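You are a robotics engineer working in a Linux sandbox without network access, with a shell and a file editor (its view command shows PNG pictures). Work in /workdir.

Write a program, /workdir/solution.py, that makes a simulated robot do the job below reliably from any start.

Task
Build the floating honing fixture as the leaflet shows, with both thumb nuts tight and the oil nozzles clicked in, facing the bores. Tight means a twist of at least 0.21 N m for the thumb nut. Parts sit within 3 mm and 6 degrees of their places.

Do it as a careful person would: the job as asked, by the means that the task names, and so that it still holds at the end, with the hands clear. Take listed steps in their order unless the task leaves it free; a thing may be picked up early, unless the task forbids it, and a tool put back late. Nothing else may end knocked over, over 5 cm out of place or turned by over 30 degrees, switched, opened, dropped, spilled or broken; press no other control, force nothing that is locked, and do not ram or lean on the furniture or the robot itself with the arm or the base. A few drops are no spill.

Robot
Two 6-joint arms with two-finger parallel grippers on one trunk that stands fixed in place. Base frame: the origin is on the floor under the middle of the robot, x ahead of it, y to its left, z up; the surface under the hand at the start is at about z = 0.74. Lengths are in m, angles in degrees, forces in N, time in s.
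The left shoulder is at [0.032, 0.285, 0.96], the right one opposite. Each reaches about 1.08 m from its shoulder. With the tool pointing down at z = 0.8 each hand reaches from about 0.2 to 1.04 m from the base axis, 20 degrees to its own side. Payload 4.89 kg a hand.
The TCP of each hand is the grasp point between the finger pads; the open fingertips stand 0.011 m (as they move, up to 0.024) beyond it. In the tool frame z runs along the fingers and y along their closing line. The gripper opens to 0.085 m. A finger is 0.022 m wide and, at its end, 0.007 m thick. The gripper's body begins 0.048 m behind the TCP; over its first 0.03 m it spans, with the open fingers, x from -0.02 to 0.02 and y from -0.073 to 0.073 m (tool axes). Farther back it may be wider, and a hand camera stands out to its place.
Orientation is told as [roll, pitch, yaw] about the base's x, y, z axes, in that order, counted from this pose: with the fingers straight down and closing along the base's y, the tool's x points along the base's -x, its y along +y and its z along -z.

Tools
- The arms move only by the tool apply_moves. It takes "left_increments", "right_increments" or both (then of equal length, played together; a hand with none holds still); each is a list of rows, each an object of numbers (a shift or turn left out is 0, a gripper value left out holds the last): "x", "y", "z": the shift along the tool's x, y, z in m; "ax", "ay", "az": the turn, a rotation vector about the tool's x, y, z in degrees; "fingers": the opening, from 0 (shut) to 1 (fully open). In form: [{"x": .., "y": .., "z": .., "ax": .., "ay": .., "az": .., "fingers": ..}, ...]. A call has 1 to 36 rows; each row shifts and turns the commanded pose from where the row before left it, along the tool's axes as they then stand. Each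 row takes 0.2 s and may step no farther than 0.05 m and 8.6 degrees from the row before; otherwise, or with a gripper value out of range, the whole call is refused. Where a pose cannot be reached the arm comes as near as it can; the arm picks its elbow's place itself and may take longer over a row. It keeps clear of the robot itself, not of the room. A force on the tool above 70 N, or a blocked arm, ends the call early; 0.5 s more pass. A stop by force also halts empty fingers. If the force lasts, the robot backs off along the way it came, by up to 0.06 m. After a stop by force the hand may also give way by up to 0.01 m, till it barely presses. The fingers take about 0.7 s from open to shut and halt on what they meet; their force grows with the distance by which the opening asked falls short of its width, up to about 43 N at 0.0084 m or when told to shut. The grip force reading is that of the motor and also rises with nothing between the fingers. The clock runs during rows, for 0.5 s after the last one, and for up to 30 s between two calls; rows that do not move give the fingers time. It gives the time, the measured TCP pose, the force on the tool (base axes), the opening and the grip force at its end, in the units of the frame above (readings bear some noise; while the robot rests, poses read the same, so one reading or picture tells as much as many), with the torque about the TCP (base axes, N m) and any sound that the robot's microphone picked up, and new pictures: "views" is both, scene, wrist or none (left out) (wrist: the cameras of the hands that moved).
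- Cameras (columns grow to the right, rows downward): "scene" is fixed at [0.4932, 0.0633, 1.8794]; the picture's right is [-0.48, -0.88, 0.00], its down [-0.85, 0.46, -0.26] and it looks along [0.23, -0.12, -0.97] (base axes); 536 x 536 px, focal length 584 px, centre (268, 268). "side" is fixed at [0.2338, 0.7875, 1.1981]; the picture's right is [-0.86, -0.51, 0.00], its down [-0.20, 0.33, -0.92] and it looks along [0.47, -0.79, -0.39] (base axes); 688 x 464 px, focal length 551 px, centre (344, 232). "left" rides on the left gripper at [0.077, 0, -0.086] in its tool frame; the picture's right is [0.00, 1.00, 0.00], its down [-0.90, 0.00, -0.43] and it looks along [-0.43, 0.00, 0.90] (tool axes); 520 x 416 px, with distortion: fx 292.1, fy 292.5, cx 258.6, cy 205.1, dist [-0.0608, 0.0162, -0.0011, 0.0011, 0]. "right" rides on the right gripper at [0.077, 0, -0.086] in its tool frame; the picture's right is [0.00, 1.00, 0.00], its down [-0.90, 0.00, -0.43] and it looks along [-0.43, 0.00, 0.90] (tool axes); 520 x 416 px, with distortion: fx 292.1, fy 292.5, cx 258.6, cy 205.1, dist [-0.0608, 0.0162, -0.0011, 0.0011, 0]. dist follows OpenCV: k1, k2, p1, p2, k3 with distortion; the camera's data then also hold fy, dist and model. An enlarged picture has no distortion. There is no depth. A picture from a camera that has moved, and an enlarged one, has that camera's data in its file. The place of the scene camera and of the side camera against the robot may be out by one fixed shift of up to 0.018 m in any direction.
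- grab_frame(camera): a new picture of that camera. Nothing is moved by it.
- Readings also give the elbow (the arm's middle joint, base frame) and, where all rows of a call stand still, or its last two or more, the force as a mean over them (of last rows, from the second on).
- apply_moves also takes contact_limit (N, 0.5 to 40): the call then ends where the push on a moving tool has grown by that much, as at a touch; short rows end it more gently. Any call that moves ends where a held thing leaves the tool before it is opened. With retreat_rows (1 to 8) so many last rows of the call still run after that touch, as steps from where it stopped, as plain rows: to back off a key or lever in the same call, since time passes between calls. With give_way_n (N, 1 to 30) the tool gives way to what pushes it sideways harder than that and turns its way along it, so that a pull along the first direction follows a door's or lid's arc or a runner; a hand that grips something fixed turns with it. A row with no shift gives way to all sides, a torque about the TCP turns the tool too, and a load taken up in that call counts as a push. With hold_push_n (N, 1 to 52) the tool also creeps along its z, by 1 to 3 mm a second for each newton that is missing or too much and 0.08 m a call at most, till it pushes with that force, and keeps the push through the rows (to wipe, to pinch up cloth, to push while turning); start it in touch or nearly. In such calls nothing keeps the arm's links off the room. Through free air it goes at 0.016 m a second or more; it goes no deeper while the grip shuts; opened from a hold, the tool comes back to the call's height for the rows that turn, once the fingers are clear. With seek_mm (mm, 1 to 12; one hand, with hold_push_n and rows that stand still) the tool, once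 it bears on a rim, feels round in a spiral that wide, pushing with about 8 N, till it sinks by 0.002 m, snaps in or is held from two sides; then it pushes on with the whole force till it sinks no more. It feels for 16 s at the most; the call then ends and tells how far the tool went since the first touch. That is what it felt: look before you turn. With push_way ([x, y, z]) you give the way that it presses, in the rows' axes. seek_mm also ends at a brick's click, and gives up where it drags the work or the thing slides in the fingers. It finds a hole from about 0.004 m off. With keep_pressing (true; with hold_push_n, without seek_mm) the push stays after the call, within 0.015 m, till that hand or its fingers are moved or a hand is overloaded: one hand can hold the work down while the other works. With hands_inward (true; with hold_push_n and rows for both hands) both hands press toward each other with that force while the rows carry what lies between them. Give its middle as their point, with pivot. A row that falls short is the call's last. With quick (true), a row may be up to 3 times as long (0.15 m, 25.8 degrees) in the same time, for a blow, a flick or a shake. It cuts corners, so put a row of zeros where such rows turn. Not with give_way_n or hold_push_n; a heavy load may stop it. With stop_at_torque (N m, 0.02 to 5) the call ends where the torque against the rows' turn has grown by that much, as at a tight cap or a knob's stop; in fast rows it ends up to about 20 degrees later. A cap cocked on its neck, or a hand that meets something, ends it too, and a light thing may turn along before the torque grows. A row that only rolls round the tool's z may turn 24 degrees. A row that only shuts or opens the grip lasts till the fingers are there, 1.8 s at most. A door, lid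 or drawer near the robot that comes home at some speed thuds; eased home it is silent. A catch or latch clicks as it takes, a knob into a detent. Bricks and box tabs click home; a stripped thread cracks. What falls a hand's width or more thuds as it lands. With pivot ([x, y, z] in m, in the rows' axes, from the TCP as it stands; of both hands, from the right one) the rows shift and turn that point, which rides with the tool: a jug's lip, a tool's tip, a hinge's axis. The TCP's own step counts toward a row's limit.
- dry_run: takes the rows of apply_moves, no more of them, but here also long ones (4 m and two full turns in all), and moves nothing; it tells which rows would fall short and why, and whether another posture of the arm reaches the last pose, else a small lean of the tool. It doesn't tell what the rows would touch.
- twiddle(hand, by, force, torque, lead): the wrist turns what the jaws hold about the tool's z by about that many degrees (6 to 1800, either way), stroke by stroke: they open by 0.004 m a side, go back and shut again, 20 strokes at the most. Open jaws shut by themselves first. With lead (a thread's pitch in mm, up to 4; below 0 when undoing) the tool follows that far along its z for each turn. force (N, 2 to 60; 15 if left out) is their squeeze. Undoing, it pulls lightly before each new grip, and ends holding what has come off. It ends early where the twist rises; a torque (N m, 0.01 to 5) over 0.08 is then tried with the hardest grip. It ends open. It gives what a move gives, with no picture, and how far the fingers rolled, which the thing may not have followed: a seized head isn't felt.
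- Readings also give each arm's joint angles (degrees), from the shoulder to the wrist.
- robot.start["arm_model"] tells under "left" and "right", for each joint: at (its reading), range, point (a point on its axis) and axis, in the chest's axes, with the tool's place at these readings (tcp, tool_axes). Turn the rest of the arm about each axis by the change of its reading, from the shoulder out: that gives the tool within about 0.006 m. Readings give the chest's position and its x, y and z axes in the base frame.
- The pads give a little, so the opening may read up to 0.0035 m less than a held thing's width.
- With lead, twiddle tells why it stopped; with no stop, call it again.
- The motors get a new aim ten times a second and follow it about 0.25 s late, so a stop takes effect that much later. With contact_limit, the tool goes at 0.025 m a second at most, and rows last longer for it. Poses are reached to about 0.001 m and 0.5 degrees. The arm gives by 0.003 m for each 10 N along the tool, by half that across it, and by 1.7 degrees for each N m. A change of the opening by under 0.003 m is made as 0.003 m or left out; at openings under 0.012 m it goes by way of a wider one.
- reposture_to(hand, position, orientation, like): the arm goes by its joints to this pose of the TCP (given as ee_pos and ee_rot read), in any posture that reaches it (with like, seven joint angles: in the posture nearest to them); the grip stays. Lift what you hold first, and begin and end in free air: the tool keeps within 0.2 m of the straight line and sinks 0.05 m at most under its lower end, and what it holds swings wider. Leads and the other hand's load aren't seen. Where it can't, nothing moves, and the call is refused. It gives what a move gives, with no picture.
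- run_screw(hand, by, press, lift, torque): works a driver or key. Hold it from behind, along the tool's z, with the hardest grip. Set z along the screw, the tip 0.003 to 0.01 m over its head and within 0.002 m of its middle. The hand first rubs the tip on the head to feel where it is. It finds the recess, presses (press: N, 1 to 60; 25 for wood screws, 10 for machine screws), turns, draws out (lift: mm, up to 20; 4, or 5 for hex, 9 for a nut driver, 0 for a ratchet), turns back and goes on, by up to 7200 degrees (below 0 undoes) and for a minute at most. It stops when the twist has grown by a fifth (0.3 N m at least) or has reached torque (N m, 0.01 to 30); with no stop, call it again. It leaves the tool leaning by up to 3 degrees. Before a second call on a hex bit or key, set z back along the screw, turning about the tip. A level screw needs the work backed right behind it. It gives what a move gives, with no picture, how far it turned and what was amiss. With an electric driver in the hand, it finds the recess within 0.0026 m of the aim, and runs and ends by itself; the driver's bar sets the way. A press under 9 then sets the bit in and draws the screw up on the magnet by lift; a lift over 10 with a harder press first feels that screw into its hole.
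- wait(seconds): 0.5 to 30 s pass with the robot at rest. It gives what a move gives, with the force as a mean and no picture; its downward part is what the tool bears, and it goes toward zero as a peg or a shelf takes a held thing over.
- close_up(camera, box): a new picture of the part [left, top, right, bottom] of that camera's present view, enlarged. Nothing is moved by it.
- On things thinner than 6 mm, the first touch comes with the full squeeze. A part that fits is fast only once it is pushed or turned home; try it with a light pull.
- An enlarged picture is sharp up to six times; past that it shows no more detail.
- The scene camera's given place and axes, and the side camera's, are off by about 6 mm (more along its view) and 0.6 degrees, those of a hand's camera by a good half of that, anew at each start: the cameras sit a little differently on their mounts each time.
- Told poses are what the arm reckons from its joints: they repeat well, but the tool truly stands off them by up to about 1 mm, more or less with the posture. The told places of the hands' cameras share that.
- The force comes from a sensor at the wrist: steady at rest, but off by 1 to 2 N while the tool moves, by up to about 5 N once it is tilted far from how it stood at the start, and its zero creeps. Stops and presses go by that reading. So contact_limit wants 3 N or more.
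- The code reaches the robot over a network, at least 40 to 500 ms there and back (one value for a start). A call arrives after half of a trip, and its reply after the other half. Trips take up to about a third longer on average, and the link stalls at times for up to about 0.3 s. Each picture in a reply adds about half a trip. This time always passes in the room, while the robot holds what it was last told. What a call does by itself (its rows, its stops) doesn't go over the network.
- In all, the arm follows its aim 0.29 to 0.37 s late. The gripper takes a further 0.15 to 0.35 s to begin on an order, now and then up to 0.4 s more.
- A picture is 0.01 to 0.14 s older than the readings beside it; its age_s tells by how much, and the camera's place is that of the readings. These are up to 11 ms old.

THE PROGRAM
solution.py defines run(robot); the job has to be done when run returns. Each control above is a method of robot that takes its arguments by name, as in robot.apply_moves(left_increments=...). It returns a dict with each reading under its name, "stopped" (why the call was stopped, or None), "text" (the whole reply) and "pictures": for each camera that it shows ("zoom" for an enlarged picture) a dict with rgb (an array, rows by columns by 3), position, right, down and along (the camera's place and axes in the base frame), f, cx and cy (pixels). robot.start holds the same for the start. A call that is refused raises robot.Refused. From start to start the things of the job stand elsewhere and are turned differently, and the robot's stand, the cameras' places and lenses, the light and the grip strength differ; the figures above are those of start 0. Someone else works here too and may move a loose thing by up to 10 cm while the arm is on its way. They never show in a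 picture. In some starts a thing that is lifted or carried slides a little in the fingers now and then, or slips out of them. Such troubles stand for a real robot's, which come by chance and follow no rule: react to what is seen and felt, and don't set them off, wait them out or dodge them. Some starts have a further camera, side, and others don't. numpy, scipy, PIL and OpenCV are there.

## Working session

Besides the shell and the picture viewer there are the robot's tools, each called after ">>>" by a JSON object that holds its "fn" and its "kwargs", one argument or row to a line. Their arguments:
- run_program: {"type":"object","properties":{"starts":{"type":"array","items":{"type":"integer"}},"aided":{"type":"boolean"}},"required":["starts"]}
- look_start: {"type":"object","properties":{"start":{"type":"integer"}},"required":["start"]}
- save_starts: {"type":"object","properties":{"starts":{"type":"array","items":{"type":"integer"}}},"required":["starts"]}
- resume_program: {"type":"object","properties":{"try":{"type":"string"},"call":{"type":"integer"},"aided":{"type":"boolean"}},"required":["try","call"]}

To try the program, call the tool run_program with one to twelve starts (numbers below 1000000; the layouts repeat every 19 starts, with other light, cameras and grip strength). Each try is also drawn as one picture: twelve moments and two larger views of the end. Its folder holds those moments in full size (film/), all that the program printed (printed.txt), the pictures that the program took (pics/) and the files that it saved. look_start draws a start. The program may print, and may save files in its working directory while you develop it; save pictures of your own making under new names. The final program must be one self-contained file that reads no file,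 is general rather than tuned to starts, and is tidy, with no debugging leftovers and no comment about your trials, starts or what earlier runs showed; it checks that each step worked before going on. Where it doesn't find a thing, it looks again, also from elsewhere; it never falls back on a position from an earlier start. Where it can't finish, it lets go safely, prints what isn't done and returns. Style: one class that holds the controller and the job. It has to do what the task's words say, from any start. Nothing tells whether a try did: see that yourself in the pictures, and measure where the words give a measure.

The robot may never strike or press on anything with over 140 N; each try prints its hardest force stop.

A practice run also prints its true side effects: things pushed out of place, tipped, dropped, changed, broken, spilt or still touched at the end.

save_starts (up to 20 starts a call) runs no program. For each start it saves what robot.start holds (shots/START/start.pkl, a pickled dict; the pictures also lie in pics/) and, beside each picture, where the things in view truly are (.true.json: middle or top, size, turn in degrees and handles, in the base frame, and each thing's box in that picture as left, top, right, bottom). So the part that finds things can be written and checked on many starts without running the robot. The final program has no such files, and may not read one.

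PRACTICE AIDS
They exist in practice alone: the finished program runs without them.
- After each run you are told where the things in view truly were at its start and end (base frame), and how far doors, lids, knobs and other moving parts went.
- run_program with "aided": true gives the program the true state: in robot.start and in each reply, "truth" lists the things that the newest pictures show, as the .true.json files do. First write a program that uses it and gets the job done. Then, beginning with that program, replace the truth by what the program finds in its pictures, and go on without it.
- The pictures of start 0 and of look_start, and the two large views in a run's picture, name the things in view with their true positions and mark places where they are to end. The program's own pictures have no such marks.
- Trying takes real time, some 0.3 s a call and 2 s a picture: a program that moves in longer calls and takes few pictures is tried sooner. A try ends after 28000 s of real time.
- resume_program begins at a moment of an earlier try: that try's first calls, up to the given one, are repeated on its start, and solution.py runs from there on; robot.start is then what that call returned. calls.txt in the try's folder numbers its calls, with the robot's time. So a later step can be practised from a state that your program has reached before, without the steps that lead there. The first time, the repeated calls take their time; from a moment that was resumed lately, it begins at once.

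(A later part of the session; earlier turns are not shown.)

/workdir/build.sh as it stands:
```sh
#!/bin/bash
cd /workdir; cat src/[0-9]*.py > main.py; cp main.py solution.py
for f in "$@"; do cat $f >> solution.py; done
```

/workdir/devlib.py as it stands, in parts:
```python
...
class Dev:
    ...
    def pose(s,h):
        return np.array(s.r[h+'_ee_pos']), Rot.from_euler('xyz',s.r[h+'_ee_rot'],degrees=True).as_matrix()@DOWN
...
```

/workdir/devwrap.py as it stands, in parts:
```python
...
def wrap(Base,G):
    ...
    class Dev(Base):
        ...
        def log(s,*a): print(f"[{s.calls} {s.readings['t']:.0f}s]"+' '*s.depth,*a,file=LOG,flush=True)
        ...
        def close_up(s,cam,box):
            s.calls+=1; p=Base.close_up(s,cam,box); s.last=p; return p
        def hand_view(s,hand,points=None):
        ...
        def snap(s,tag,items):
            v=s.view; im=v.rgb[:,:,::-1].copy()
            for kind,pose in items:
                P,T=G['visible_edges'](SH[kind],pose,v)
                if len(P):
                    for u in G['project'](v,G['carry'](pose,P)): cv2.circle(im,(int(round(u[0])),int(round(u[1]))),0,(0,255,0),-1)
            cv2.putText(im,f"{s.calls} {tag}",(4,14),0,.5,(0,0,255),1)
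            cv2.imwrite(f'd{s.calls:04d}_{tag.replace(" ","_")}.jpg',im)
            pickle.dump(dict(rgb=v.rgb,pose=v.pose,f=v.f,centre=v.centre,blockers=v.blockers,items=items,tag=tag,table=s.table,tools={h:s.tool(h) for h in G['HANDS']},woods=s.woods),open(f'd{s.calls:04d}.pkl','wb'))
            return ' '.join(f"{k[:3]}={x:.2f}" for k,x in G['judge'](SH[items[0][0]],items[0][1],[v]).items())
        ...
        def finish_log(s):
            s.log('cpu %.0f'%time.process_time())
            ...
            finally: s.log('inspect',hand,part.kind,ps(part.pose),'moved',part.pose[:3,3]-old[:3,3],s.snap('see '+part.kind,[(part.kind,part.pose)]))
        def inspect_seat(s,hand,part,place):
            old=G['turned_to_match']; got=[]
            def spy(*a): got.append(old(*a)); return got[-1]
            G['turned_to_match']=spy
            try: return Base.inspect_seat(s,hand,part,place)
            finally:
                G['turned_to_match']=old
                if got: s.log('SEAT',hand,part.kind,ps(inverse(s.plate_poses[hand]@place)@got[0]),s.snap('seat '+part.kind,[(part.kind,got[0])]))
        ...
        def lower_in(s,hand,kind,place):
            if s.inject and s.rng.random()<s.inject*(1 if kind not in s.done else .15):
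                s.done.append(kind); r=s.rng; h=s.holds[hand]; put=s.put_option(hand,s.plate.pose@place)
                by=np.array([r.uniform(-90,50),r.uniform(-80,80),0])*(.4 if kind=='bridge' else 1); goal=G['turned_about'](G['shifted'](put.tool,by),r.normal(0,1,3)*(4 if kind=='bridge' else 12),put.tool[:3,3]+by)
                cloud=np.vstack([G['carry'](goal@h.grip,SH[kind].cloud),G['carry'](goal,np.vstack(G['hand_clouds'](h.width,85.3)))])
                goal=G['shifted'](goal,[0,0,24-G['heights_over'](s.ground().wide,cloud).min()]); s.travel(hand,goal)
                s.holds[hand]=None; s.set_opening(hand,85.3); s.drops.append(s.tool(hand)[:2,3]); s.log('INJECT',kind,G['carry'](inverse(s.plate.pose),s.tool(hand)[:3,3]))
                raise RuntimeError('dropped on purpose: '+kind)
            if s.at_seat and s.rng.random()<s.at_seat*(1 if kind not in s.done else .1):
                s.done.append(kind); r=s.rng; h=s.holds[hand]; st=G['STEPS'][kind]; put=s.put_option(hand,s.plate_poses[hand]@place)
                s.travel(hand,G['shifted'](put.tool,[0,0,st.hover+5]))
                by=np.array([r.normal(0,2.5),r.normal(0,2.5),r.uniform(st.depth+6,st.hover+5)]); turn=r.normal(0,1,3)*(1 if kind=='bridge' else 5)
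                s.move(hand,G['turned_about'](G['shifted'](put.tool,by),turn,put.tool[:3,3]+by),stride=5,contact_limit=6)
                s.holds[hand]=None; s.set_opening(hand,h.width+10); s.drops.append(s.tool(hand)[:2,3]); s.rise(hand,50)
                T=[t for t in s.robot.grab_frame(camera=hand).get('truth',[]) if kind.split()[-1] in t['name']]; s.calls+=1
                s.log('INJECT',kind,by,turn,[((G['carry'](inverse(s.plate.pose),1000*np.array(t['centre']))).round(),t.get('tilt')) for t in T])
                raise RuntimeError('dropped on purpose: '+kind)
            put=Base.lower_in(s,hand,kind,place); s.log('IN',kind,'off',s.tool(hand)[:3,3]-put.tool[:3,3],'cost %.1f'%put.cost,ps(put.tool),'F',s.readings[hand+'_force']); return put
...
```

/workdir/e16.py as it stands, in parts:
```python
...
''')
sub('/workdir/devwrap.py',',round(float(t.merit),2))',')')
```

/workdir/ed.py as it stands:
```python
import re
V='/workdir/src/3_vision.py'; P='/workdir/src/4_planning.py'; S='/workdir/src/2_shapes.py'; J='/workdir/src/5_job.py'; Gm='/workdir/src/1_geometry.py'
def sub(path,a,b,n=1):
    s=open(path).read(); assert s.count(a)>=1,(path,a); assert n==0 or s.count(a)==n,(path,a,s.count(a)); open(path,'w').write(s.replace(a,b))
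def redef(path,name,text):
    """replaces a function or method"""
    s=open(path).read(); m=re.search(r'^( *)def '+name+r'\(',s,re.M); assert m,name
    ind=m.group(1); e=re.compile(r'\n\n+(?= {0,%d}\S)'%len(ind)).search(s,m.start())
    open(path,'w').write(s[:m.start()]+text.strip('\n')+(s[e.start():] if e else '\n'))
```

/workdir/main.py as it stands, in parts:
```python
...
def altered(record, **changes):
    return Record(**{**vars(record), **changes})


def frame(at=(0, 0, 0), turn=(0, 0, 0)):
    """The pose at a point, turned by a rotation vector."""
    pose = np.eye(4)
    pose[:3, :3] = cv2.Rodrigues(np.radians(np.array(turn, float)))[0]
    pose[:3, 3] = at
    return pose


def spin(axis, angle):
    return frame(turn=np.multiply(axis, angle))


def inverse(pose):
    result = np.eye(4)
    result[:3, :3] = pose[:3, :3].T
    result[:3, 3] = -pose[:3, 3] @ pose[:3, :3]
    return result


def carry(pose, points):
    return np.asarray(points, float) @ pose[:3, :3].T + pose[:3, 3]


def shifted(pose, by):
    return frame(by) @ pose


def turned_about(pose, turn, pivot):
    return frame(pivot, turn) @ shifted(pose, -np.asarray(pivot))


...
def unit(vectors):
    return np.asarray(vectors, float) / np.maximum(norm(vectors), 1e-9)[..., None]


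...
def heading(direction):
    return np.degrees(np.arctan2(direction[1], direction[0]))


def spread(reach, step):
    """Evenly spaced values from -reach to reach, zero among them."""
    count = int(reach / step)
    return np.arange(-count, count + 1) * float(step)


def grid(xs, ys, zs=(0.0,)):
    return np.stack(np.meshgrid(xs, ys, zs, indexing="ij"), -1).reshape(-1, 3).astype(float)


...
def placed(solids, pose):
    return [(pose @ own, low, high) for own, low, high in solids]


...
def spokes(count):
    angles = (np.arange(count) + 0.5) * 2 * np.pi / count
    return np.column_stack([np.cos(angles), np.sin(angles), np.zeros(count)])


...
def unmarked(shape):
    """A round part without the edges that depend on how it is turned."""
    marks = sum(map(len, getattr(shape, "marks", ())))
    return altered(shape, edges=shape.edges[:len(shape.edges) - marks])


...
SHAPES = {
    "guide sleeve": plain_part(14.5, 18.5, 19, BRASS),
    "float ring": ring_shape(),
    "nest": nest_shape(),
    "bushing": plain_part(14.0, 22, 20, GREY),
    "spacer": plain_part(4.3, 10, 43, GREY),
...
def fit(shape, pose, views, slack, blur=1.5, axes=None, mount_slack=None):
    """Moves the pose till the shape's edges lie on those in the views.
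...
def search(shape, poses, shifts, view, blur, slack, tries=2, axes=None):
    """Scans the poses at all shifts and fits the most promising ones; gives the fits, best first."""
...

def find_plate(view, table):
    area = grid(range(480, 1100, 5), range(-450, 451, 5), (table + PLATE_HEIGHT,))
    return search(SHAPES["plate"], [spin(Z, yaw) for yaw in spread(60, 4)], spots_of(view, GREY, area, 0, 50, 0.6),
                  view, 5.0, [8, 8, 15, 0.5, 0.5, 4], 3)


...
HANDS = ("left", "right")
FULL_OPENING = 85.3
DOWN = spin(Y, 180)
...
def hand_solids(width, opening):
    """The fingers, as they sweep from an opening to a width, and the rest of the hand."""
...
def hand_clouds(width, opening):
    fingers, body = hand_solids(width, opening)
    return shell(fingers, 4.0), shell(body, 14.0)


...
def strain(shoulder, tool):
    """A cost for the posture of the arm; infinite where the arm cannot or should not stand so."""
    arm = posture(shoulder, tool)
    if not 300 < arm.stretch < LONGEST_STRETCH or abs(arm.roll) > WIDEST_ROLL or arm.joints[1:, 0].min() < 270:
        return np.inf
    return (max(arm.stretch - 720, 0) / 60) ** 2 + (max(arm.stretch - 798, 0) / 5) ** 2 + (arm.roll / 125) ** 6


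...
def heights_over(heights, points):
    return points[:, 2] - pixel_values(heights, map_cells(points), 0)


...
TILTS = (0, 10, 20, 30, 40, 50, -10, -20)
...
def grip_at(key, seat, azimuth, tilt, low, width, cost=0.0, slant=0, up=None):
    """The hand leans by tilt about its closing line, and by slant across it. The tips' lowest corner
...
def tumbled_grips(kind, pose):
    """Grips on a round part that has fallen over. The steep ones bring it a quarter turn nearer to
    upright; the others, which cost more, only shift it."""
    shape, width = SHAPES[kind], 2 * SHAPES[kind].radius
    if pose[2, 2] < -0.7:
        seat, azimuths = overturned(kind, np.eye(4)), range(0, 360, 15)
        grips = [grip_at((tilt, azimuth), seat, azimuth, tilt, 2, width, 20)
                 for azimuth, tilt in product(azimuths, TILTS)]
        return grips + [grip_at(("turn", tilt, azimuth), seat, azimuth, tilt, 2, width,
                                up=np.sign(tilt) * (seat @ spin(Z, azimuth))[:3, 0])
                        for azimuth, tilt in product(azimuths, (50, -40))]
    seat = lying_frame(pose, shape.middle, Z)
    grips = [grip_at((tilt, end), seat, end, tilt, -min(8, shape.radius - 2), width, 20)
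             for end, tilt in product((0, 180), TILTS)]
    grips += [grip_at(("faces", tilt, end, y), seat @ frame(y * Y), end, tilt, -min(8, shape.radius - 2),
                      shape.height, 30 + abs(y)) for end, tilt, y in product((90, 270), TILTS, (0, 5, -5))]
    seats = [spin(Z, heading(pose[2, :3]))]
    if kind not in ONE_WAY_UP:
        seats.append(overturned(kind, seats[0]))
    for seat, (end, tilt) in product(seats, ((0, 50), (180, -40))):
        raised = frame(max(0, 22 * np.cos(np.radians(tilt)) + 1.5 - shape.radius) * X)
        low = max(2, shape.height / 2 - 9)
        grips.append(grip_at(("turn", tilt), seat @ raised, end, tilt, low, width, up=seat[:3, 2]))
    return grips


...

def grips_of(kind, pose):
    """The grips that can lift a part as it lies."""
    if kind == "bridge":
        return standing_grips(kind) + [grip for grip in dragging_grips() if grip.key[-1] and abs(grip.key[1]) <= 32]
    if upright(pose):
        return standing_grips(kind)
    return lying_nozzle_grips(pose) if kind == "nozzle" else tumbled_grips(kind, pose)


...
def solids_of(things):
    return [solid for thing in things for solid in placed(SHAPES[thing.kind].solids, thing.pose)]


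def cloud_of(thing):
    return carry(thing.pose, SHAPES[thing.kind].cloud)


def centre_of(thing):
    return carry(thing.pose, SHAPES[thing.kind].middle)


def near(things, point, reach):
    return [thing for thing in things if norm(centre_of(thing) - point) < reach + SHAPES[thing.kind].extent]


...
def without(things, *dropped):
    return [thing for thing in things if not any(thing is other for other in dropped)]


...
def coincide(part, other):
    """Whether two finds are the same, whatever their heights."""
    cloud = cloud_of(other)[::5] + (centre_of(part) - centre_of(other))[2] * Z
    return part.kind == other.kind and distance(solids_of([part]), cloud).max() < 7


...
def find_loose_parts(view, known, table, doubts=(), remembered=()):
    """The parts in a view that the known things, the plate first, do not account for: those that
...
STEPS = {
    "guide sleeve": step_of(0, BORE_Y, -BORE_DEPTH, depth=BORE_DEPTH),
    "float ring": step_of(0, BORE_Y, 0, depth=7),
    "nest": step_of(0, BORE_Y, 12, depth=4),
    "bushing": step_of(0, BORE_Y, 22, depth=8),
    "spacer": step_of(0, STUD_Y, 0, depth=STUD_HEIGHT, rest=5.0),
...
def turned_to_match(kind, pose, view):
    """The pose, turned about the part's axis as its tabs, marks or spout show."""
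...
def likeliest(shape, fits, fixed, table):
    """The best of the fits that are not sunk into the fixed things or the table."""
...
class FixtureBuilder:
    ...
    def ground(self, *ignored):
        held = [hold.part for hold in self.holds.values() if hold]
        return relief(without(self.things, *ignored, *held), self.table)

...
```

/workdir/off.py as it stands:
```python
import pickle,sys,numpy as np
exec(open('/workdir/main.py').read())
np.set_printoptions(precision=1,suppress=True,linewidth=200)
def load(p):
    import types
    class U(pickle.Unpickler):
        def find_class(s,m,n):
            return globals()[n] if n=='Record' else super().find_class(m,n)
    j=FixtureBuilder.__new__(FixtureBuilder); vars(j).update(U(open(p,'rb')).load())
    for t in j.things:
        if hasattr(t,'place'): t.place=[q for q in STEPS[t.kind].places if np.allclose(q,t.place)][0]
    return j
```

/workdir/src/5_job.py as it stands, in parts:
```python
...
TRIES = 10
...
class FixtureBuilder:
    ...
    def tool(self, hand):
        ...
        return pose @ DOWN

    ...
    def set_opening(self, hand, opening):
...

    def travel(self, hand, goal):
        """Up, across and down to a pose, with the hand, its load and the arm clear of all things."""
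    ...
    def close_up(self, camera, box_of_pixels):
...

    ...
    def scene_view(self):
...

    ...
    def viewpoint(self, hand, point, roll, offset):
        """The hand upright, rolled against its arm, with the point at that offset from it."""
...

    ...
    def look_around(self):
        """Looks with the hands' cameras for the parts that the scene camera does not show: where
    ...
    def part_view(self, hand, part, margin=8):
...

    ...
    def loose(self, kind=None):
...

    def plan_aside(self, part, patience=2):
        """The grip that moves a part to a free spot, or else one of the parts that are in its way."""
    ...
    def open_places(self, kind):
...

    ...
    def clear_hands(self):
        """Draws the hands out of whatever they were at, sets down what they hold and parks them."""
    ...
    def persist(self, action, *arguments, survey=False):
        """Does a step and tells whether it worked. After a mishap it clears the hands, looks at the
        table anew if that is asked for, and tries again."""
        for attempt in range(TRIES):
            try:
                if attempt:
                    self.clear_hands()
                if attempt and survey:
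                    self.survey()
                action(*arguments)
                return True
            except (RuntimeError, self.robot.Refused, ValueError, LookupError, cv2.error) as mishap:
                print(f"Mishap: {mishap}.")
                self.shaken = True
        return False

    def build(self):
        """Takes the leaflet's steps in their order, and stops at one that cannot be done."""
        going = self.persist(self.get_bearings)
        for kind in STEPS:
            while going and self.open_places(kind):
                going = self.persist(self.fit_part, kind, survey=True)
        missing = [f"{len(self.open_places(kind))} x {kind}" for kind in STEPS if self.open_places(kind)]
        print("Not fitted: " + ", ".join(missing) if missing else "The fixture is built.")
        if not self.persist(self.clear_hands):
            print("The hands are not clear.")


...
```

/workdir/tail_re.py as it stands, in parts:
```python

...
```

```bash
cd /workdir && python3 - <<'E'
from ed import *
sub(P,'''    grips = [grip_at((tilt, end), seat, end, tilt, -min(8, shape.radius - 2), width, 20)
             for end, tilt in product((0, 180), TILTS)]
''','''    grips = [grip_at((tilt, end, x), seat @ frame(x * X), end, tilt, -min(8, shape.radius - 2), width, 20 + abs(x))
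             for end, tilt, x in product((0, 180), TILTS, spread(shape.height / 2 - 4, 8))]
''')
sub(V,'''def find_plate(view, table):''','''def find_cocked(kind, view, seat):
    """Fits of a round part that sits on its seat, or is stuck on the way there."""
    shape = unmarked(SHAPES[kind])
    leans = [0 * X] + [tilt * way for tilt in (10, 20, 32, 45, 58) for way in spokes(6 + tilt // 3)]
    poses = [turned_about(seat, lean, carry(seat, shape.middle)) for lean in leans]
    shifts = grid(spread(10, 2), spread(10, 2), (0, 4, 8))
    fits = search(shape, poses, shifts, view, 2.0, [3, 3, 4, 8, 8, 8], 6, np.eye(4))
    return fits + [fit(shape, seat, [view], [2, 2, 2, 2, 2, 2], 2.0)]


def find_plate(view, table):''')
redef(J,'survey','''
    def survey(self, landed=()):
        """Finds the loose parts anew, but for the given ones; what was measured closely is kept where
        it still holds."""
        measured = [part for part in self.loose() if part.measured and not near(landed, centre_of(part), 0)]
        view = self.scene_view()
        self.things = without(self.things, *self.loose()) + list(landed)
        for part in find_loose_parts(view, self.things, self.table, self.doubts, measured):
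            self.things.append(next((old for old in measured if coincide(old, part)), part))
        self.look_around()

    def look_at_place(self, kind, place):
        """The round part, if any, that has dropped onto an open place."""
        hand, fixed = HANDS[int(place[1, 3] < 0)], without(self.things, *self.loose())
        part = Record(kind=kind, pose=self.plate.pose @ place, loose=True, measured=True, moves=0)
        self.travel(hand, self.viewpoint(hand, centre_of(part), 0, (0, 0, 75)))
        self.set_opening(hand, FULL_OPENING)
        view = self.part_view(hand, part, 18)
        view.blockers = placed(sum(hand_solids(FULL_OPENING, FULL_OPENING), []), self.tool(hand)) + solids_of(fixed)
        best = likeliest(SHAPES[kind], find_cocked(kind, view, part.pose), fixed, self.table)
        return [altered(part, pose=turned_to_match(kind, best.pose, view))] if best.merit > 0.62 else []

    def take_stock(self, kind):
        """Looks at the table anew; first, closely, at the places, where the scene camera tells little."""
        places = [] if kind in ("bridge", "nozzle") else self.open_places(kind)
        self.survey([part for place in places for part in self.look_at_place(kind, place)])
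''')
redef(J,'persist','''
    def persist(self, action, *arguments, recovery=None):
        """Does a step and tells whether it worked. After a mishap it clears the hands, makes the
        recovery, if there is one, and tries again."""
        for attempt in range(TRIES):
            try:
                if attempt:
                    self.clear_hands()
                if attempt and recovery:
                    recovery(*arguments)
                action(*arguments)
                return True
            except (RuntimeError, self.robot.Refused, ValueError, LookupError, cv2.error) as mishap:
                print(f"Mishap: {mishap}.")
                self.shaken = True
        return False
''')
sub(J,'self.persist(self.fit_part, kind, survey=True)','self.persist(self.fit_part, kind, recovery=self.take_stock)')
sub('tail_re.py','survey=True','recovery=job.take_stock')
sub('devwrap.py','''        def inspect_seat(s,hand,part,place):''','''        def look_at_place(s,kind,place):
            old=G['likeliest']; got=[]
            def spy(*a): got.append(old(*a)); return got[-1]
            G['likeliest']=spy
            try: return Base.look_at_place(s,kind,place)
            finally:
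                G['likeliest']=old; seat=s.plate.pose@place
                if got:
                    b=got[0]; pose=getattr(b,'pose',seat)
                    T=[(G['carry'](inverse(seat),1000*np.array(t['centre']))-SH[kind].middle,t.get('tilt')) for t in s.truth or [] if kind.split()[-1] in t['name'] and (kind!='spacer')==('spacer' not in t['name'])]
                    T=[(t[0].round(),t[1]) for t in T if np.hypot(*t[0][:2])<45]
                    s.log('PLACE',kind,'%.2f'%b.merit,G['carry'](inverse(seat)@pose,SH[kind].middle)-SH[kind].middle,'tilt %.0f'%G['angle_between'](pose[:3,2],[0,0,1]),'truth',T if s.truth else '?'); s.snap('place '+kind,[(kind,pose),(kind,seat)])
                    pickle.dump(dict(fixed=[(t.kind,t.pose) for t in s.things if not t.loose],truth=T if s.truth else None),open(f'p{s.calls:04d}.pkl','wb'))
        def inspect_seat(s,hand,part,place):''')
sub('devwrap.py','s.calls+=1; p=Base.close_up(s,cam,box); s.last=p; return p','s.calls+=1; r=s.robot.close_up(camera=cam,box=[int(e) for e in box]); s.truth=r.get("truth"); s.last=r["pictures"]["zoom"]; return s.last')
sub('devwrap.py',"for kind,pose in items:\n","for kind,pose in items[:1]:\n")
sub('devwrap.py','''if kind.split()[-1] in t['name']]; s.calls+=1''','''if kind.split()[-1] in t['name'] and (kind!='spacer')==('spacer' not in t['name'])]; s.calls+=1''')
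E
cat > tail_seat.py <<'E'

import sys,time,pickle,os,traceback; sys.path.insert(0,'/workdir')
from devwrap import wrap
def run(robot):
    Dev=wrap(FixtureBuilder,globals())
    job=Dev(robot)
    job.at_seat=.9; job.done=['bridge','nozzle']; job.rng=np.random.default_rng(int(robot.start['pictures']['left']['rgb'].sum()))
    try:
        going=job.persist(job.get_bearings)
        for kind in list(STEPS)[:5]:
            while going and job.open_places(kind): going=job.persist(job.fit_part,kind,recovery=job.take_stock)
        print('GOOD' if going else 'FAILED')
    finally: job.finish_log()
E
sed -i 's/print(f"Mishap: {mishap}.")/print(f"Mishap: {mishap}.")/' src/5_job.py
cat >> tail_seat.py <<'E'
_print=print
def print(*a,**k):
    if not str(a[0]).startswith('Mishap'): _print(*a,**k)
E
./build.sh tail_seat.py && python3 - <<'E'
exec(open('/workdir/off.py').read())
j=load('/workdir/runs/041_start20/ck573.pkl')
for p in j.loose('spacer'):
    print(p.pose[:3,3],p.measured,[(pl.cost,pl.hand,getattr(getattr(pl.pick,'grip',0),'key',0),pl.drag) for pl in j.plan_aside(p)])
E
```

```text
[1006.5 -157.8  740.5] False [(np.float64(12.11557562994498), 'right', (-20, 22, 0, 0), None)]
[ 812.9 -134.   770.1] False []
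```

```bash
cd /workdir && python3 - <<'E'
exec(open('/workdir/off.py').read())
import collections,time
j=load('/workdir/runs/041_start20/ck573.pkl')
p=j.loose('spacer')[1]; p.measured=True
print(carry(inverse(j.plate.pose),carry(p.pose,np.array([[0,0,0],[0,0,43.]]))))
t=time.time();print([(pl.cost,pl.hand,getattr(getattr(pl.pick,'grip',0),'key',0),pl.drag) for pl in j.plan_aside(p)],time.time()-t)
g=j.ground(p); sh=j.shoulders['right']; R=[]
for gr in grips_of('spacer',p.pose):
    tool=p.pose@gr.pose
    if strain(sh,tool)==np.inf: continue
    f,b=(carry(tool,x) for x in hand_clouds(gr.width,gr.width+5))
    a=heights_over(g.tight,f); bb=heights_over(g.wide,b)
    R.append((min(a.min()-.3,bb.min()-4),gr.key,a.min().round(1),carry(inverse(j.plate.pose),f[a.argmin()]),bb.min().round(1),carry(inverse(j.plate.pose),b[bb.argmin()])))
for r in sorted(R,key=lambda r:-r[0])[:5]: print(r[1:])
E
```

```text
[[  2.9 -83.5   9.6]
 [ 43.7 -70.    9.4]]
[] 1.4111740589141846
((-10, 0, np.float64(16.0), 0), np.float64(-25.8), array([ 19.4, -49.6,  16.2]), np.float64(-0.7), array([  8.1, -58.1,  41.3]))
((-20, 0, np.float64(16.0), 0), np.float64(-26.5), array([ 19.3, -49.6,  15.5]), np.float64(-18.1), array([ 10.9, -91.4,  47.9]))
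((10, 0, np.float64(16.0), 0), np.float64(-29.6), array([ 18.7, -49.8,  12.4]), np.float64(3.8), array([ 26.1, -38.9,  45.8]))
((10, 0, np.float64(8.0), 0), np.float64(-30.9), array([ 18. , -50.1,  11.1]), np.float64(1.5), array([ 31. , -37.3,  43.5]))
((10, 0, np.float64(0.0), 0), np.float64(-32.1), array([ 17.2, -50.3,   9.9]), np.float64(-17.7), array([ 12.7, -90.8,  48.3]))
```

```bash
cd /workdir && python3 - <<'E'
from ed import *
redef(P,'shoving_poses','''
def shoving_poses(shoulder, part, way):
    """Tool poses from which the shut fingertips can push a part that way: at its middle, or near an end."""
    cloud, across = cloud_of(part), np.cross(Z, way)
    lean = np.cross(unit((centre_of(part) - shoulder) * (1, 1, 0)), Z)
    end = SHAPES[part.kind].extent * np.dot(part.pose[:3, 2], across)
    for side, tilt, yaw in product((0, end, -end) if abs(end) > 15 else (0,), (0, 15, 30, 45), range(0, 360, 90)):
        centre = centre_of(part) + 0.8 * side * across
        ahead = cloud[abs((cloud - centre) @ across) < 14]
        tool = frame(centre, tilt * lean) @ spin(Z, heading(way) + yaw) @ DOWN
        tips = carry(tool, hand_clouds(0, 0)[0])
        for lift in (1.5, np.ptp(cloud[:, 2]) * 0.7):
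            low = tips + (cloud[:, 2].min() + lift - tips[:, 2].min()) * Z
            front = low[low[:, 2] < cloud[:, 2].max() + 3] @ way
            shift = low[0] - tips[0] + ((ahead @ way).min() - 7 - front.max()) * way
            yield shifted(tool, shift), tilt / 15 + lift / 4 + abs(side)
''')
E
./build.sh tail_seat.py; python3 - <<'E'
exec(open('/workdir/off.py').read())
import collections,time
j=load('/workdir/runs/041_start20/ck573.pkl')
p=j.loose('spacer')[1]; p.measured=True
t=time.time();print([(pl.cost,pl.hand,carry(inverse(j.plate.pose),pl.pick.tool[:3,3]),pl.drag) for pl in j.plan_aside(p)],time.time()-t)
g=j.ground(p); cloud=cloud_of(p)[::3]; wp=j.ground(); sh=j.shoulders['right']
for turn in np.arange(0,360,22.5):
    way=spin(Z,turn)[:3,0]
    rubs=[(heights_over(g.tight,cloud+gone*way)<-2).sum() for gone in range(0,71,10)]
    if max(rubs[:4])>rubs[0]+1: continue
    R=[]
    for tool,c in shoving_poses(sh,p,way):
        f,b=(carry(tool,x) for x in hand_clouds(0,5)); R.append((round(heights_over(wp.tight,f).min(),1),round(heights_over(wp.wide,b).min(),1),round(c,1)))
    print(turn,rubs,[tuple(map(float,r)) for r in sorted(R,key=lambda r:-min(r[0],r[1]-4))[:3]])
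j=load('/workdir/runs/041_start25/ck668.pkl'); p=j.loose('nozzle')[0]; p.measured=True
t=time.time();print([(pl.cost,pl.hand,carry(inverse(j.plate.pose),pl.pick.tool[:3,3]),pl.drag) for pl in j.plan_aside(p)],time.time()-t)
E
```

```text
[] 1.260204553604126
0.0 [np.int64(4), np.int64(0), np.int64(0), np.int64(0), np.int64(0), np.int64(0), np.int64(0), np.int64(0)] [(-7.5, -0.2, 5.5), (-7.5, -0.2, 5.5), (-8.0, 24.1, 5.5)]
22.5 [np.int64(4), np.int64(0), np.int64(0), np.int64(0), np.int64(0), np.int64(0), np.int64(0), np.int64(0)] [(-45.2, 0.4, 5.5), (-45.2, 0.4, 5.5), (-45.7, -10.5, 3.5)]
292.5 [np.int64(4), np.int64(0), np.int64(0), np.int64(0), np.int64(9), np.int64(11), np.int64(0), np.int64(0)] [(-19.3, -1.6, 29.2), (-19.3, -1.6, 29.2), (-15.6, -20.7, 30.2)]
315.0 [np.int64(4), np.int64(0), np.int64(0), np.int64(0), np.int64(6), np.int64(18), np.int64(5), np.int64(0)] [(-26.2, -7.4, 25.7), (-26.2, -7.4, 25.7), (-26.3, -15.5, 6.5)]
337.5 [np.int64(4), np.int64(0), np.int64(0), np.int64(0), np.int64(0), np.int64(2), np.int64(6), np.int64(0)] [(-13.1, -7.4, 20.1), (-13.1, -7.4, 20.1), (13.5, -10.5, 19.1)]
[] 2.8945016860961914
```

```bash
cd /workdir && python3 - <<'E'
from ed import *
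import re
old=open('src_v8/4_planning.py').read()
t=old[old.index('def shoving_poses'):old.index('def grips_of')]
redef(P,'shoving_poses',t)
E
diff src_v8/4_planning.py src/4_planning.py | grep -c '^[<>]'; ./build.sh tail_seat.py; python3 -m pyflakes main.py
```

```text
16
python3.13: No module named pyflakes
```

>>> {"fn": "run_program", "kwargs": {
  "starts": [19,23,26,27,28,29],
  "aided": true
}}

```text
start 19: the program ran to its end; ended at 1410 s after 727 calls; force stops 0; side effects: none; picture: runs/042_start19/film.png
truly, at the start (base frame, m): bronze guide sleeve middle [0.854, 0.096, 0.749], turned -132.0 degrees; brass float ring middle [0.663, 0.122, 0.748], turned -61.0 degrees; black nest middle [0.627, 0.392, 0.749], turned -46.0 degrees; raw bushing middle [0.69, -0.112, 0.75], turned 105.0 degrees; spacer sleeve middle [0.624, -0.235, 0.761], turned 49.0 degrees; bronze guide sleeve middle [1.057, 0.23, 0.749], turned 77.0 degrees; brass float ring middle [0.868, 0.218, 0.748], turned -90.0 degrees; black nest middle [0.949, -0.029, 0.749], turned -132.0 degrees; raw bushing middle [0.913, -0.116, 0.75], turned -87.0 degrees; spacer sleeve middle [0.659, -0.417, 0.761], turned -121.0 degrees; blue clamp bridge middle [0.894, 0.303, 0.756], turned 176.0 degrees; thumb nut middle [0.845, -0.211, 0.75], turned -140.0 degrees; oil nozzle middle [0.704, -0.305, 0.745], turned 70.0 degrees; thumb nut middle [0.879, -0.36, 0.75], turned 1.0 degrees; oil nozzle middle [0.958, -0.201, 0.745], turned 71.0 degrees
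truly, at the end (base frame, m): 
GOOD

start 23: the program ran to its end; ended at 1159 s after 587 calls; force stops 0; side effects: none; picture: runs/042_start23/film.png
truly, at the start (base frame, m): bronze guide sleeve middle [0.563, 0.272, 0.749], turned -30.0 degrees; brass float ring middle [0.734, 0.21, 0.748], turned 147.0 degrees; black nest middle [0.92, 0.215, 0.749], turned -79.0 degrees; raw bushing middle [0.64, 0.097, 0.75], turned 168.0 degrees; spacer sleeve middle [0.782, -0.209, 0.761], turned -29.0 degrees; bronze guide sleeve middle [0.905, 0.129, 0.749], turned 8.0 degrees; brass float ring middle [1.049, 0.34, 0.748], turned -100.0 degrees; black nest middle [0.76, 0.382, 0.749], turned 3.0 degrees; raw bushing middle [0.967, 0.06, 0.75], turned 159.0 degrees; spacer sleeve middle [0.668, -0.292, 0.761], turned 8.0 degrees; blue clamp bridge middle [0.867, 0.35, 0.746], turned 87.0 degrees; thumb nut middle [0.72, 0.045, 0.75], turned -167.0 degrees; oil nozzle middle [0.848, 0.146, 0.765], turned 118.0 degrees; thumb nut middle [0.77, -0.294, 0.75], turned 95.0 degrees; oil nozzle middle [0.975, -0.244, 0.749], turned -20.0 degrees
truly, at the end (base frame, m): bronze guide sleeve middle [0.81, 0.137, 0.757], turned -132.0 degrees; brass float ring middle [0.81, 0.063, 0.768], turned 90.0 degrees; black nest middle [0.81, 0.063, 0.781], turned 0.0 degrees; raw bushing middle [0.811, 0.137, 0.792], turned -160.0 degrees; spacer sleeve middle [0.81, 0.008, 0.781], turned -29.0 degrees; bronze guide sleeve middle [0.81, 0.063, 0.757], turned -37.0 degrees; brass float ring middle [0.81, 0.137, 0.768], turned -90.0 degrees; black nest middle [0.81, 0.137, 0.781], turned 0.0 degrees; raw bushing middle [0.81, 0.063, 0.792], turned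 159.0 degrees; spacer sleeve middle [0.81, 0.193, 0.781], turned -122.0 degrees; blue clamp bridge middle [0.867, 0.35, 0.746], turned 87.0 degrees; thumb nut middle [0.72, 0.045, 0.75], turned -167.0 degrees; oil nozzle middle [0.641, -0.045, 0.745], turned 149.0 degrees; thumb nut middle [0.77, -0.294, 0.75], turned 95.0 degrees; oil nozzle middle [0.975, -0.244, 0.749], turned -20.0 degrees; leaflet middle [1.133, 0.063, 0.873], turned -85.0 degrees
GOOD

start 26: the program ran to its end; ended at 1712 s after 709 calls; force stops 0; side effects: none; picture: runs/042_start26/film.png
truly, at the start (base frame, m): bronze guide sleeve middle [0.847, 0.282, 0.749], turned -95.0 degrees; brass float ring middle [0.624, 0.174, 0.748], turned 67.0 degrees; black nest middle [0.628, 0.312, 0.749], turned -109.0 degrees; raw bushing middle [0.909, 0.121, 0.75], turned -55.0 degrees; spacer sleeve middle [0.95, 0.012, 0.761], turned -176.0 degrees; bronze guide sleeve middle [0.783, 0.551, 0.749], turned -178.0 degrees; brass float ring middle [0.738, 0.377, 0.748], turned 59.0 degrees; black nest middle [0.901, 0.513, 0.749], turned 78.0 degrees; raw bushing middle [0.719, 0.029, 0.75], turned 100.0 degrees; spacer sleeve middle [1.023, 0.094, 0.761], turned -136.0 degrees; blue clamp bridge middle [0.923, 0.401, 0.757], turned 13.0 degrees; thumb nut middle [0.8, -0.137, 0.75], turned -136.0 degrees; oil nozzle middle [0.752, -0.327, 0.745], turned -141.0 degrees; thumb nut middle [0.892, -0.156, 0.75], turned 37.0 degrees; oil nozzle middle [1.013, -0.305, 0.745], turned -125.0 degrees
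truly, at the end (base frame, m): bronze guide sleeve middle [0.81, 0.137, 0.757], turned -155.0 degrees; brass float ring middle [0.81, 0.137, 0.768], turned 90.0 degrees; black nest middle [0.81, 0.137, 0.781], turned 180.0 degrees; raw bushing middle [0.81, 0.063, 0.792], turned -54.0 degrees; spacer sleeve middle [0.811, 0.008, 0.781], turned 100.0 degrees; bronze guide sleeve middle [0.81, 0.063, 0.757], turned 139.0 degrees; brass float ring middle [0.81, 0.062, 0.768], turned 90.0 degrees; black nest middle [0.81, 0.063, 0.781], turned -180.0 degrees; raw bushing middle [0.81, 0.137, 0.792], turned 94.0 degrees; spacer sleeve middle [0.81, 0.191, 0.781], turned 165.0 degrees; blue clamp bridge middle [0.591, 0.189, 0.746], turned 19.0 degrees; thumb nut middle [0.8, -0.137, 0.75], turned -136.0 degrees; oil nozzle middle [0.752, -0.327, 0.745], turned -141.0 degrees; thumb nut middle [0.892, -0.156, 0.75], turned 37.0 degrees; oil nozzle middle [1.013, -0.305, 0.745], turned -125.0 degrees; leaflet middle [1.164, 0.14, 0.873], turned -90.0 degrees
GOOD

start 27: the program ran to its end; ended at 1280 s after 625 calls; force stops 0; side effects: none; picture: runs/042_start27/film.png
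truly, at the start (base frame, m): bronze guide sleeve middle [0.738, -0.131, 0.749], turned 171.0 degrees; brass float ring middle [0.73, 0.158, 0.748], turned 97.0 degrees; black nest middle [0.686, 0.02, 0.749], turned -107.0 degrees; raw bushing middle [0.918, 0.05, 0.75], turned -170.0 degrees; spacer sleeve middle [0.858, -0.156, 0.761], turned 25.0 degrees; bronze guide sleeve middle [0.927, 0.126, 0.749], turned 126.0 degrees; brass float ring middle [0.784, 0.458, 0.748], turned -29.0 degrees; black nest middle [0.94, 0.421, 0.749], turned -120.0 degrees; raw bushing middle [1.035, -0.302, 0.75], turned 144.0 degrees; spacer sleeve middle [0.728, -0.457, 0.761], turned -141.0 degrees; blue clamp bridge middle [0.756, 0.275, 0.746], turned 28.0 degrees; thumb nut middle [0.759, -0.348, 0.75], turned -157.0 degrees; oil nozzle middle [0.625, -0.158, 0.745], turned 36.0 degrees; thumb nut middle [0.757, -0.266, 0.75], turned 91.0 degrees; oil nozzle middle [0.852, -0.321, 0.745], turned 106.0 degrees
truly, at the end (base frame, m): bronze guide sleeve middle [0.81, -0.037, 0.757], turned -68.0 degrees; brass float ring middle [0.81, 0.037, 0.768], turned 90.0 degrees; black nest middle [0.81, -0.037, 0.781], turned -180.0 degrees; raw bushing middle [0.81, 0.037, 0.792], turned -179.0 degrees; spacer sleeve middle [0.811, -0.092, 0.781], turned 56.0 degrees; bronze guide sleeve middle [0.81, 0.037, 0.757], turned 111.0 degrees; brass float ring middle [0.81, -0.037, 0.768], turned -90.0 degrees; black nest middle [0.81, 0.037, 0.781], turned 180.0 degrees; raw bushing middle [0.811, -0.038, 0.792], turned -157.0 degrees; spacer sleeve middle [0.81, 0.092, 0.781], turned -125.0 degrees; blue clamp bridge middle [0.756, 0.275, 0.746], turned 28.0 degrees; thumb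 nut middle [0.759, -0.348, 0.75], turned -157.0 degrees; oil nozzle middle [0.625, -0.158, 0.745], turned 36.0 degrees; thumb nut middle [0.757, -0.266, 0.75], turned 91.0 degrees; oil nozzle middle [0.852, -0.321, 0.745], turned 106.0 degrees; leaflet middle [1.132, 0.027, 0.873], turned -86.0 degrees
GOOD

start 28: the program ran to its end; ended at 2427 s after 966 calls; force stops 0; side effects: none; picture: runs/042_start28/film.png
truly, at the start (base frame, m): bronze guide sleeve middle [0.569, 0.149, 0.749], turned 25.0 degrees; brass float ring middle [0.69, 0.472, 0.748], turned 103.0 degrees; black nest middle [0.713, 0.383, 0.749], turned 104.0 degrees; raw bushing middle [0.678, 0.026, 0.75], turned -49.0 degrees; spacer sleeve middle [0.709, -0.445, 0.761], turned 60.0 degrees; bronze guide sleeve middle [0.942, -0.096, 0.749], turned 161.0 degrees; brass float ring middle [0.951, 0.083, 0.748], turned -49.0 degrees; black nest middle [0.864, 0.286, 0.749], turned 131.0 degrees; raw bushing middle [0.657, -0.179, 0.75], turned 159.0 degrees; spacer sleeve middle [0.613, -0.288, 0.761], turned 42.0 degrees; blue clamp bridge middle [0.812, 0.274, 0.746], turned 114.0 degrees; thumb nut middle [0.905, -0.348, 0.75], turned 86.0 degrees; oil nozzle middle [0.879, -0.22, 0.745], turned 148.0 degrees; thumb nut middle [0.797, -0.197, 0.75], turned -99.0 degrees; oil nozzle middle [1.024, -0.259, 0.745], turned 48.0 degrees
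truly, at the end (base frame, m): bronze guide sleeve middle [0.81, -0.037, 0.757], turned 62.0 degrees; brass float ring middle [0.81, 0.037, 0.768], turned 90.0 degrees; black nest middle [0.81, 0.037, 0.781], turned -180.0 degrees; raw bushing middle [0.81, -0.036, 0.792], turned -66.0 degrees; spacer sleeve middle [0.807, -0.186, 0.75], turned -131.0 degrees; bronze guide sleeve middle [0.81, 0.037, 0.757], turned 131.0 degrees; brass float ring middle [0.81, -0.037, 0.768], turned -90.0 degrees; black nest middle [0.809, -0.036, 0.781], turned 180.0 degrees; raw bushing middle [0.81, 0.037, 0.792], turned 152.0 degrees; spacer sleeve middle [0.809, -0.092, 0.781], turned 87.0 degrees; blue clamp bridge middle [0.812, 0.274, 0.746], turned 114.0 degrees; thumb nut middle [0.905, -0.348, 0.75], turned 86.0 degrees; oil nozzle middle [0.879, -0.22, 0.745], turned 148.0 degrees; thumb nut middle [0.79, -0.206, 0.75], turned -98.0 degrees; oil nozzle middle [1.024, -0.259, 0.745], turned 48.0 degrees; leaflet middle [1.131, 0.027, 0.873], turned -95.0 degrees
FAILED

start 29: the program ran to its end; ended at 1142 s after 578 calls; force stops 0; side effects: none; picture: runs/042_start29/film.png
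truly, at the start (base frame, m): bronze guide sleeve middle [0.98, -0.007, 0.749], turned -123.0 degrees; brass float ring middle [0.62, 0.19, 0.748], turned -31.0 degrees; black nest middle [0.788, 0.326, 0.749], turned -59.0 degrees; raw bushing middle [0.752, -0.235, 0.75], turned 38.0 degrees; spacer sleeve middle [0.824, -0.158, 0.761], turned 70.0 degrees; bronze guide sleeve middle [0.694, -0.094, 0.749], turned 4.0 degrees; brass float ring middle [0.896, 0.327, 0.748], turned 66.0 degrees; black nest middle [0.961, 0.425, 0.749], turned -40.0 degrees; raw bushing middle [1.065, -0.303, 0.75], turned -132.0 degrees; spacer sleeve middle [0.762, -0.135, 0.761], turned -166.0 degrees; blue clamp bridge middle [0.638, 0.171, 0.759], turned -28.0 degrees; thumb nut middle [0.892, -0.417, 0.75], turned -92.0 degrees; oil nozzle middle [0.729, -0.008, 0.745], turned -9.0 degrees; thumb nut middle [0.93, -0.36, 0.75], turned 5.0 degrees; oil nozzle middle [0.883, -0.27, 0.745], turned 44.0 degrees
truly, at the end (base frame, m): bronze guide sleeve middle [0.81, -0.037, 0.757], turned -47.0 degrees; brass float ring middle [0.81, -0.037, 0.768], turned -90.0 degrees; black nest middle [0.81, 0.037, 0.781], turned 0.0 degrees; raw bushing middle [0.81, -0.037, 0.792], turned 31.0 degrees; spacer sleeve middle [0.81, 0.092, 0.781], turned -68.0 degrees; bronze guide sleeve middle [0.81, 0.037, 0.757], turned -45.0 degrees; brass float ring middle [0.81, 0.037, 0.768], turned 90.0 degrees; black nest middle [0.809, -0.037, 0.781], turned 0.0 degrees; raw bushing middle [0.81, 0.037, 0.792], turned -71.0 degrees; spacer sleeve middle [0.811, -0.092, 0.781], turned -136.0 degrees; blue clamp bridge middle [0.551, 0.099, 0.746], turned -28.0 degrees; thumb nut middle [0.892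, -0.417, 0.75], turned -92.0 degrees; oil nozzle middle [0.729, -0.008, 0.745], turned -9.0 degrees; thumb nut middle [0.93, -0.36, 0.75], turned 5.0 degrees; oil nozzle middle [0.883, -0.27, 0.745], turned 44.0 degrees; leaflet middle [1.144, 0.0, 0.873], turned -89.0 degrees
GOOD
```

```bash
cd /workdir && python3 - <<'E'
import glob,re
for f in sorted(glob.glob('runs/042*/log.txt')):
    print('==',f[5:16]); out=[]
    for l in open(f):
        l=re.sub(r'array|\s+(?=\s)|\(|\)','',l.strip()); l=re.sub(r' \d+s\]',']',l); l=re.sub(r'\.(?=[ ,\]])','',l)
        if 'PLACE' in l:
            m=re.search(r'\[(\d+)\] ?PLACE (\D+) ([\d.]+) (\[.*?\]) tilt (\d+) truth (.*)',l)
            if float(m[3])<.4 and m[6] in('[]',): out.append('e'+m[3][1:]); continue
            out.append(f"\n {m[1]} {m[2].split()[-1]} {m[3]} {m[4]} {m[5]} T{m[6].replace(',','')}")
        elif '!!!' in l and 'purpose' not in l: out.append('!'+l.split('!!!')[1].replace('the ','')[:34])
    print(' '.join(out))
E
```

```text
== 042_start19
e.19 
 71 sleeve 0.90 [ 1.5 -0.4 6.4] 25 T[[ 1 -1 7] 25] ! float ring has slipped out of rig e.22 e.24 ! float ring has slipped out of lef e.22 ! float ring has slipped out of lef e.22 e.14 
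 291 nest 0.87 [ 0.4 0 -0.8] 0 T[[ 0 -1 -0] 0] 
 364 nest 0.90 [-1.7 4.4 2.1] 7 T[[-2 4 3] 7] 
 419 bushing 0.90 [ 0.6 -0.3 0.9] 1 T[[ 1 -1 -0] 0] 
 425 bushing 0.57 [-9.1 4.6 7.7] 37 T[] e.32 e.29 ! spacer has slipped out of right h e.35 e.33 ! spacer has slipped out of right h 
 601 spacer 0.32 [ 1.8 -12.5 15.3] 44 T? 
 640 spacer 0.30 [ 0.2 -11.7 15.2] 40 T? ! spacer has slipped out of left ha 
 665 spacer 0.33 [ 0.4 -11.6 17.4] 44 T?
== 042_start23
e.17 
 85 sleeve 0.89 [ 0.1 -0.6 9.8] 49 T[[-1 0 10] 49] 
 200 ring 0.85 [ 5.2 -2.4 5.4] 11 T[[ 4 -2 6] 11] 
 233 ring 0.89 [ 0.6 -1.2 4.1] 0 T[[-1 -1 5] 0] e.13 
 289 nest 0.83 [-0.2 -0.4 4.4] 0 T[[-1 0 5] 0] 
 400 bushing 0.58 [-9.1 -4.1 7.1] 37 T[] 
 405 bushing 0.86 [-4.7 -0.8 7 ] 26 T[[-5 -1 7] 26] 
 485 spacer 0.25 [-6 10.7 14.1] 17 T[[-20 -24 -11] 90] e.20
== 042_start26
! guide sleeve has slipped out of l e.19 e.22 
 140 ring 0.86 [ 3.4 -0.1 5.1] 7 T[[ 2 -1 4] 7] e.15 
 219 nest 0.24 [-2.5 -9.2 7.2] 26 T[[ 4 -24 -2] 22] 
 301 bushing 0.60 [-8.9 -5.4 7.1] 37 T[] 
 307 bushing 0.92 [ 2.3 -0.9 1.4] 0 T[[ 1 -2 0] 0] 
 339 bushing 0.61 [-8.9 -5.6 7.5] 37 T[] 
 344 bushing 0.88 [ 1.6 -0.8 1.3] 0 T[[ 0 -1 0] 0] e.34 e.27 ! spacer is not where it was seen e.31 ! spacer is not where it was seen e.29 ! no spacer can be gripped e.32
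== 042_start27

 63 sleeve 0.85 [ 1.1 -0.2 8.4] 48 T[[-0 1 8] 49] e.17 ! guide sleeve has slipped out of r e.15 e.15 ! guide sleeve cannot be put in as  e.17 e.17 e.21 
 219 ring 0.89 [-0.1 1.6 -0.8] 0 T[[-0 2 -0] 0] ! nest has slipped out of left hand e.13 e.13 e.14 
 329 nest 0.83 [ 3.8 -6.8 2.6] 9 T[[ 4 -7 3] 9] 
 409 bushing 0.55 [-8.6 -3.5 7.5] 36 T[] 
 415 bushing 0.85 [-2.6 -0.3 5.3] 18 T[[-1 0 5] 18] ! right hand has missed bushing 
 472 bushing 0.59 [-8.7 -3.3 7.7] 36 T[] e.28 e.32
== 042_start28

 63 sleeve 0.78 [ 0.9 -0.3 8.4] 58 T[[1 0 9] 58] e.16 ! float ring has slipped out of lef e.18 e.17 e.17 
 202 ring 0.81 [ 0.6 -0.2 3.3] 0 T[[1 0 4] 0] e.14 
 238 ring 0.86 [ 0.1 -0.4 -0.5] 0 T[[ 1 -1 0] 0] ! nest has slipped out of left hand e.13 e.13 e.12 
 346 nest 0.81 [ 0.1 -2.4 1.4] 5 T[[ 1 -3 2] 5] 
 438 bushing 0.83 [-3.4 2.2 6.5] 25 T[[-3 3 6] 24] 
 443 bushing 0.53 [-10.3 3.2 9 ] 35 T[] 
 507 bushing 0.87 [2.5 1.8 5 ] 19 T[[4 1 5] 19] e.34 e.24 ! no spacer can be gripped e.28 ! spacer is not where it was seen e.25 ! spacer is not where it was seen e.24 ! no spacer can be gripped e.26 ! spacer is not where it was seen e.24 ! spacer is not where it was seen e.25 ! no spacer can be gripped e.23 ! spacer is not where it was seen e.24 ! spacer is not where it was seen e.25 ! spacer is not where it was seen
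== 042_start29
e.17 
 71 sleeve 0.92 [2.3 1.6 9.3] 34 T[[ 2 1 10] 34] e.18 
 204 ring 0.90 [1.9 1 4.9] 0 T[[2 0 5] 0] e.12 
 307 nest 0.90 [ 8.1 -7.7 3.6] 6 T[[ 8 -9 4] 6] 
 390 bushing 0.83 [-0.9 -0.4 0.8] 1 T[[0 0 1] 0] 
 395 bushing 0.55 [-7.9 4 7.7] 36 T[] e.34 e.27
```

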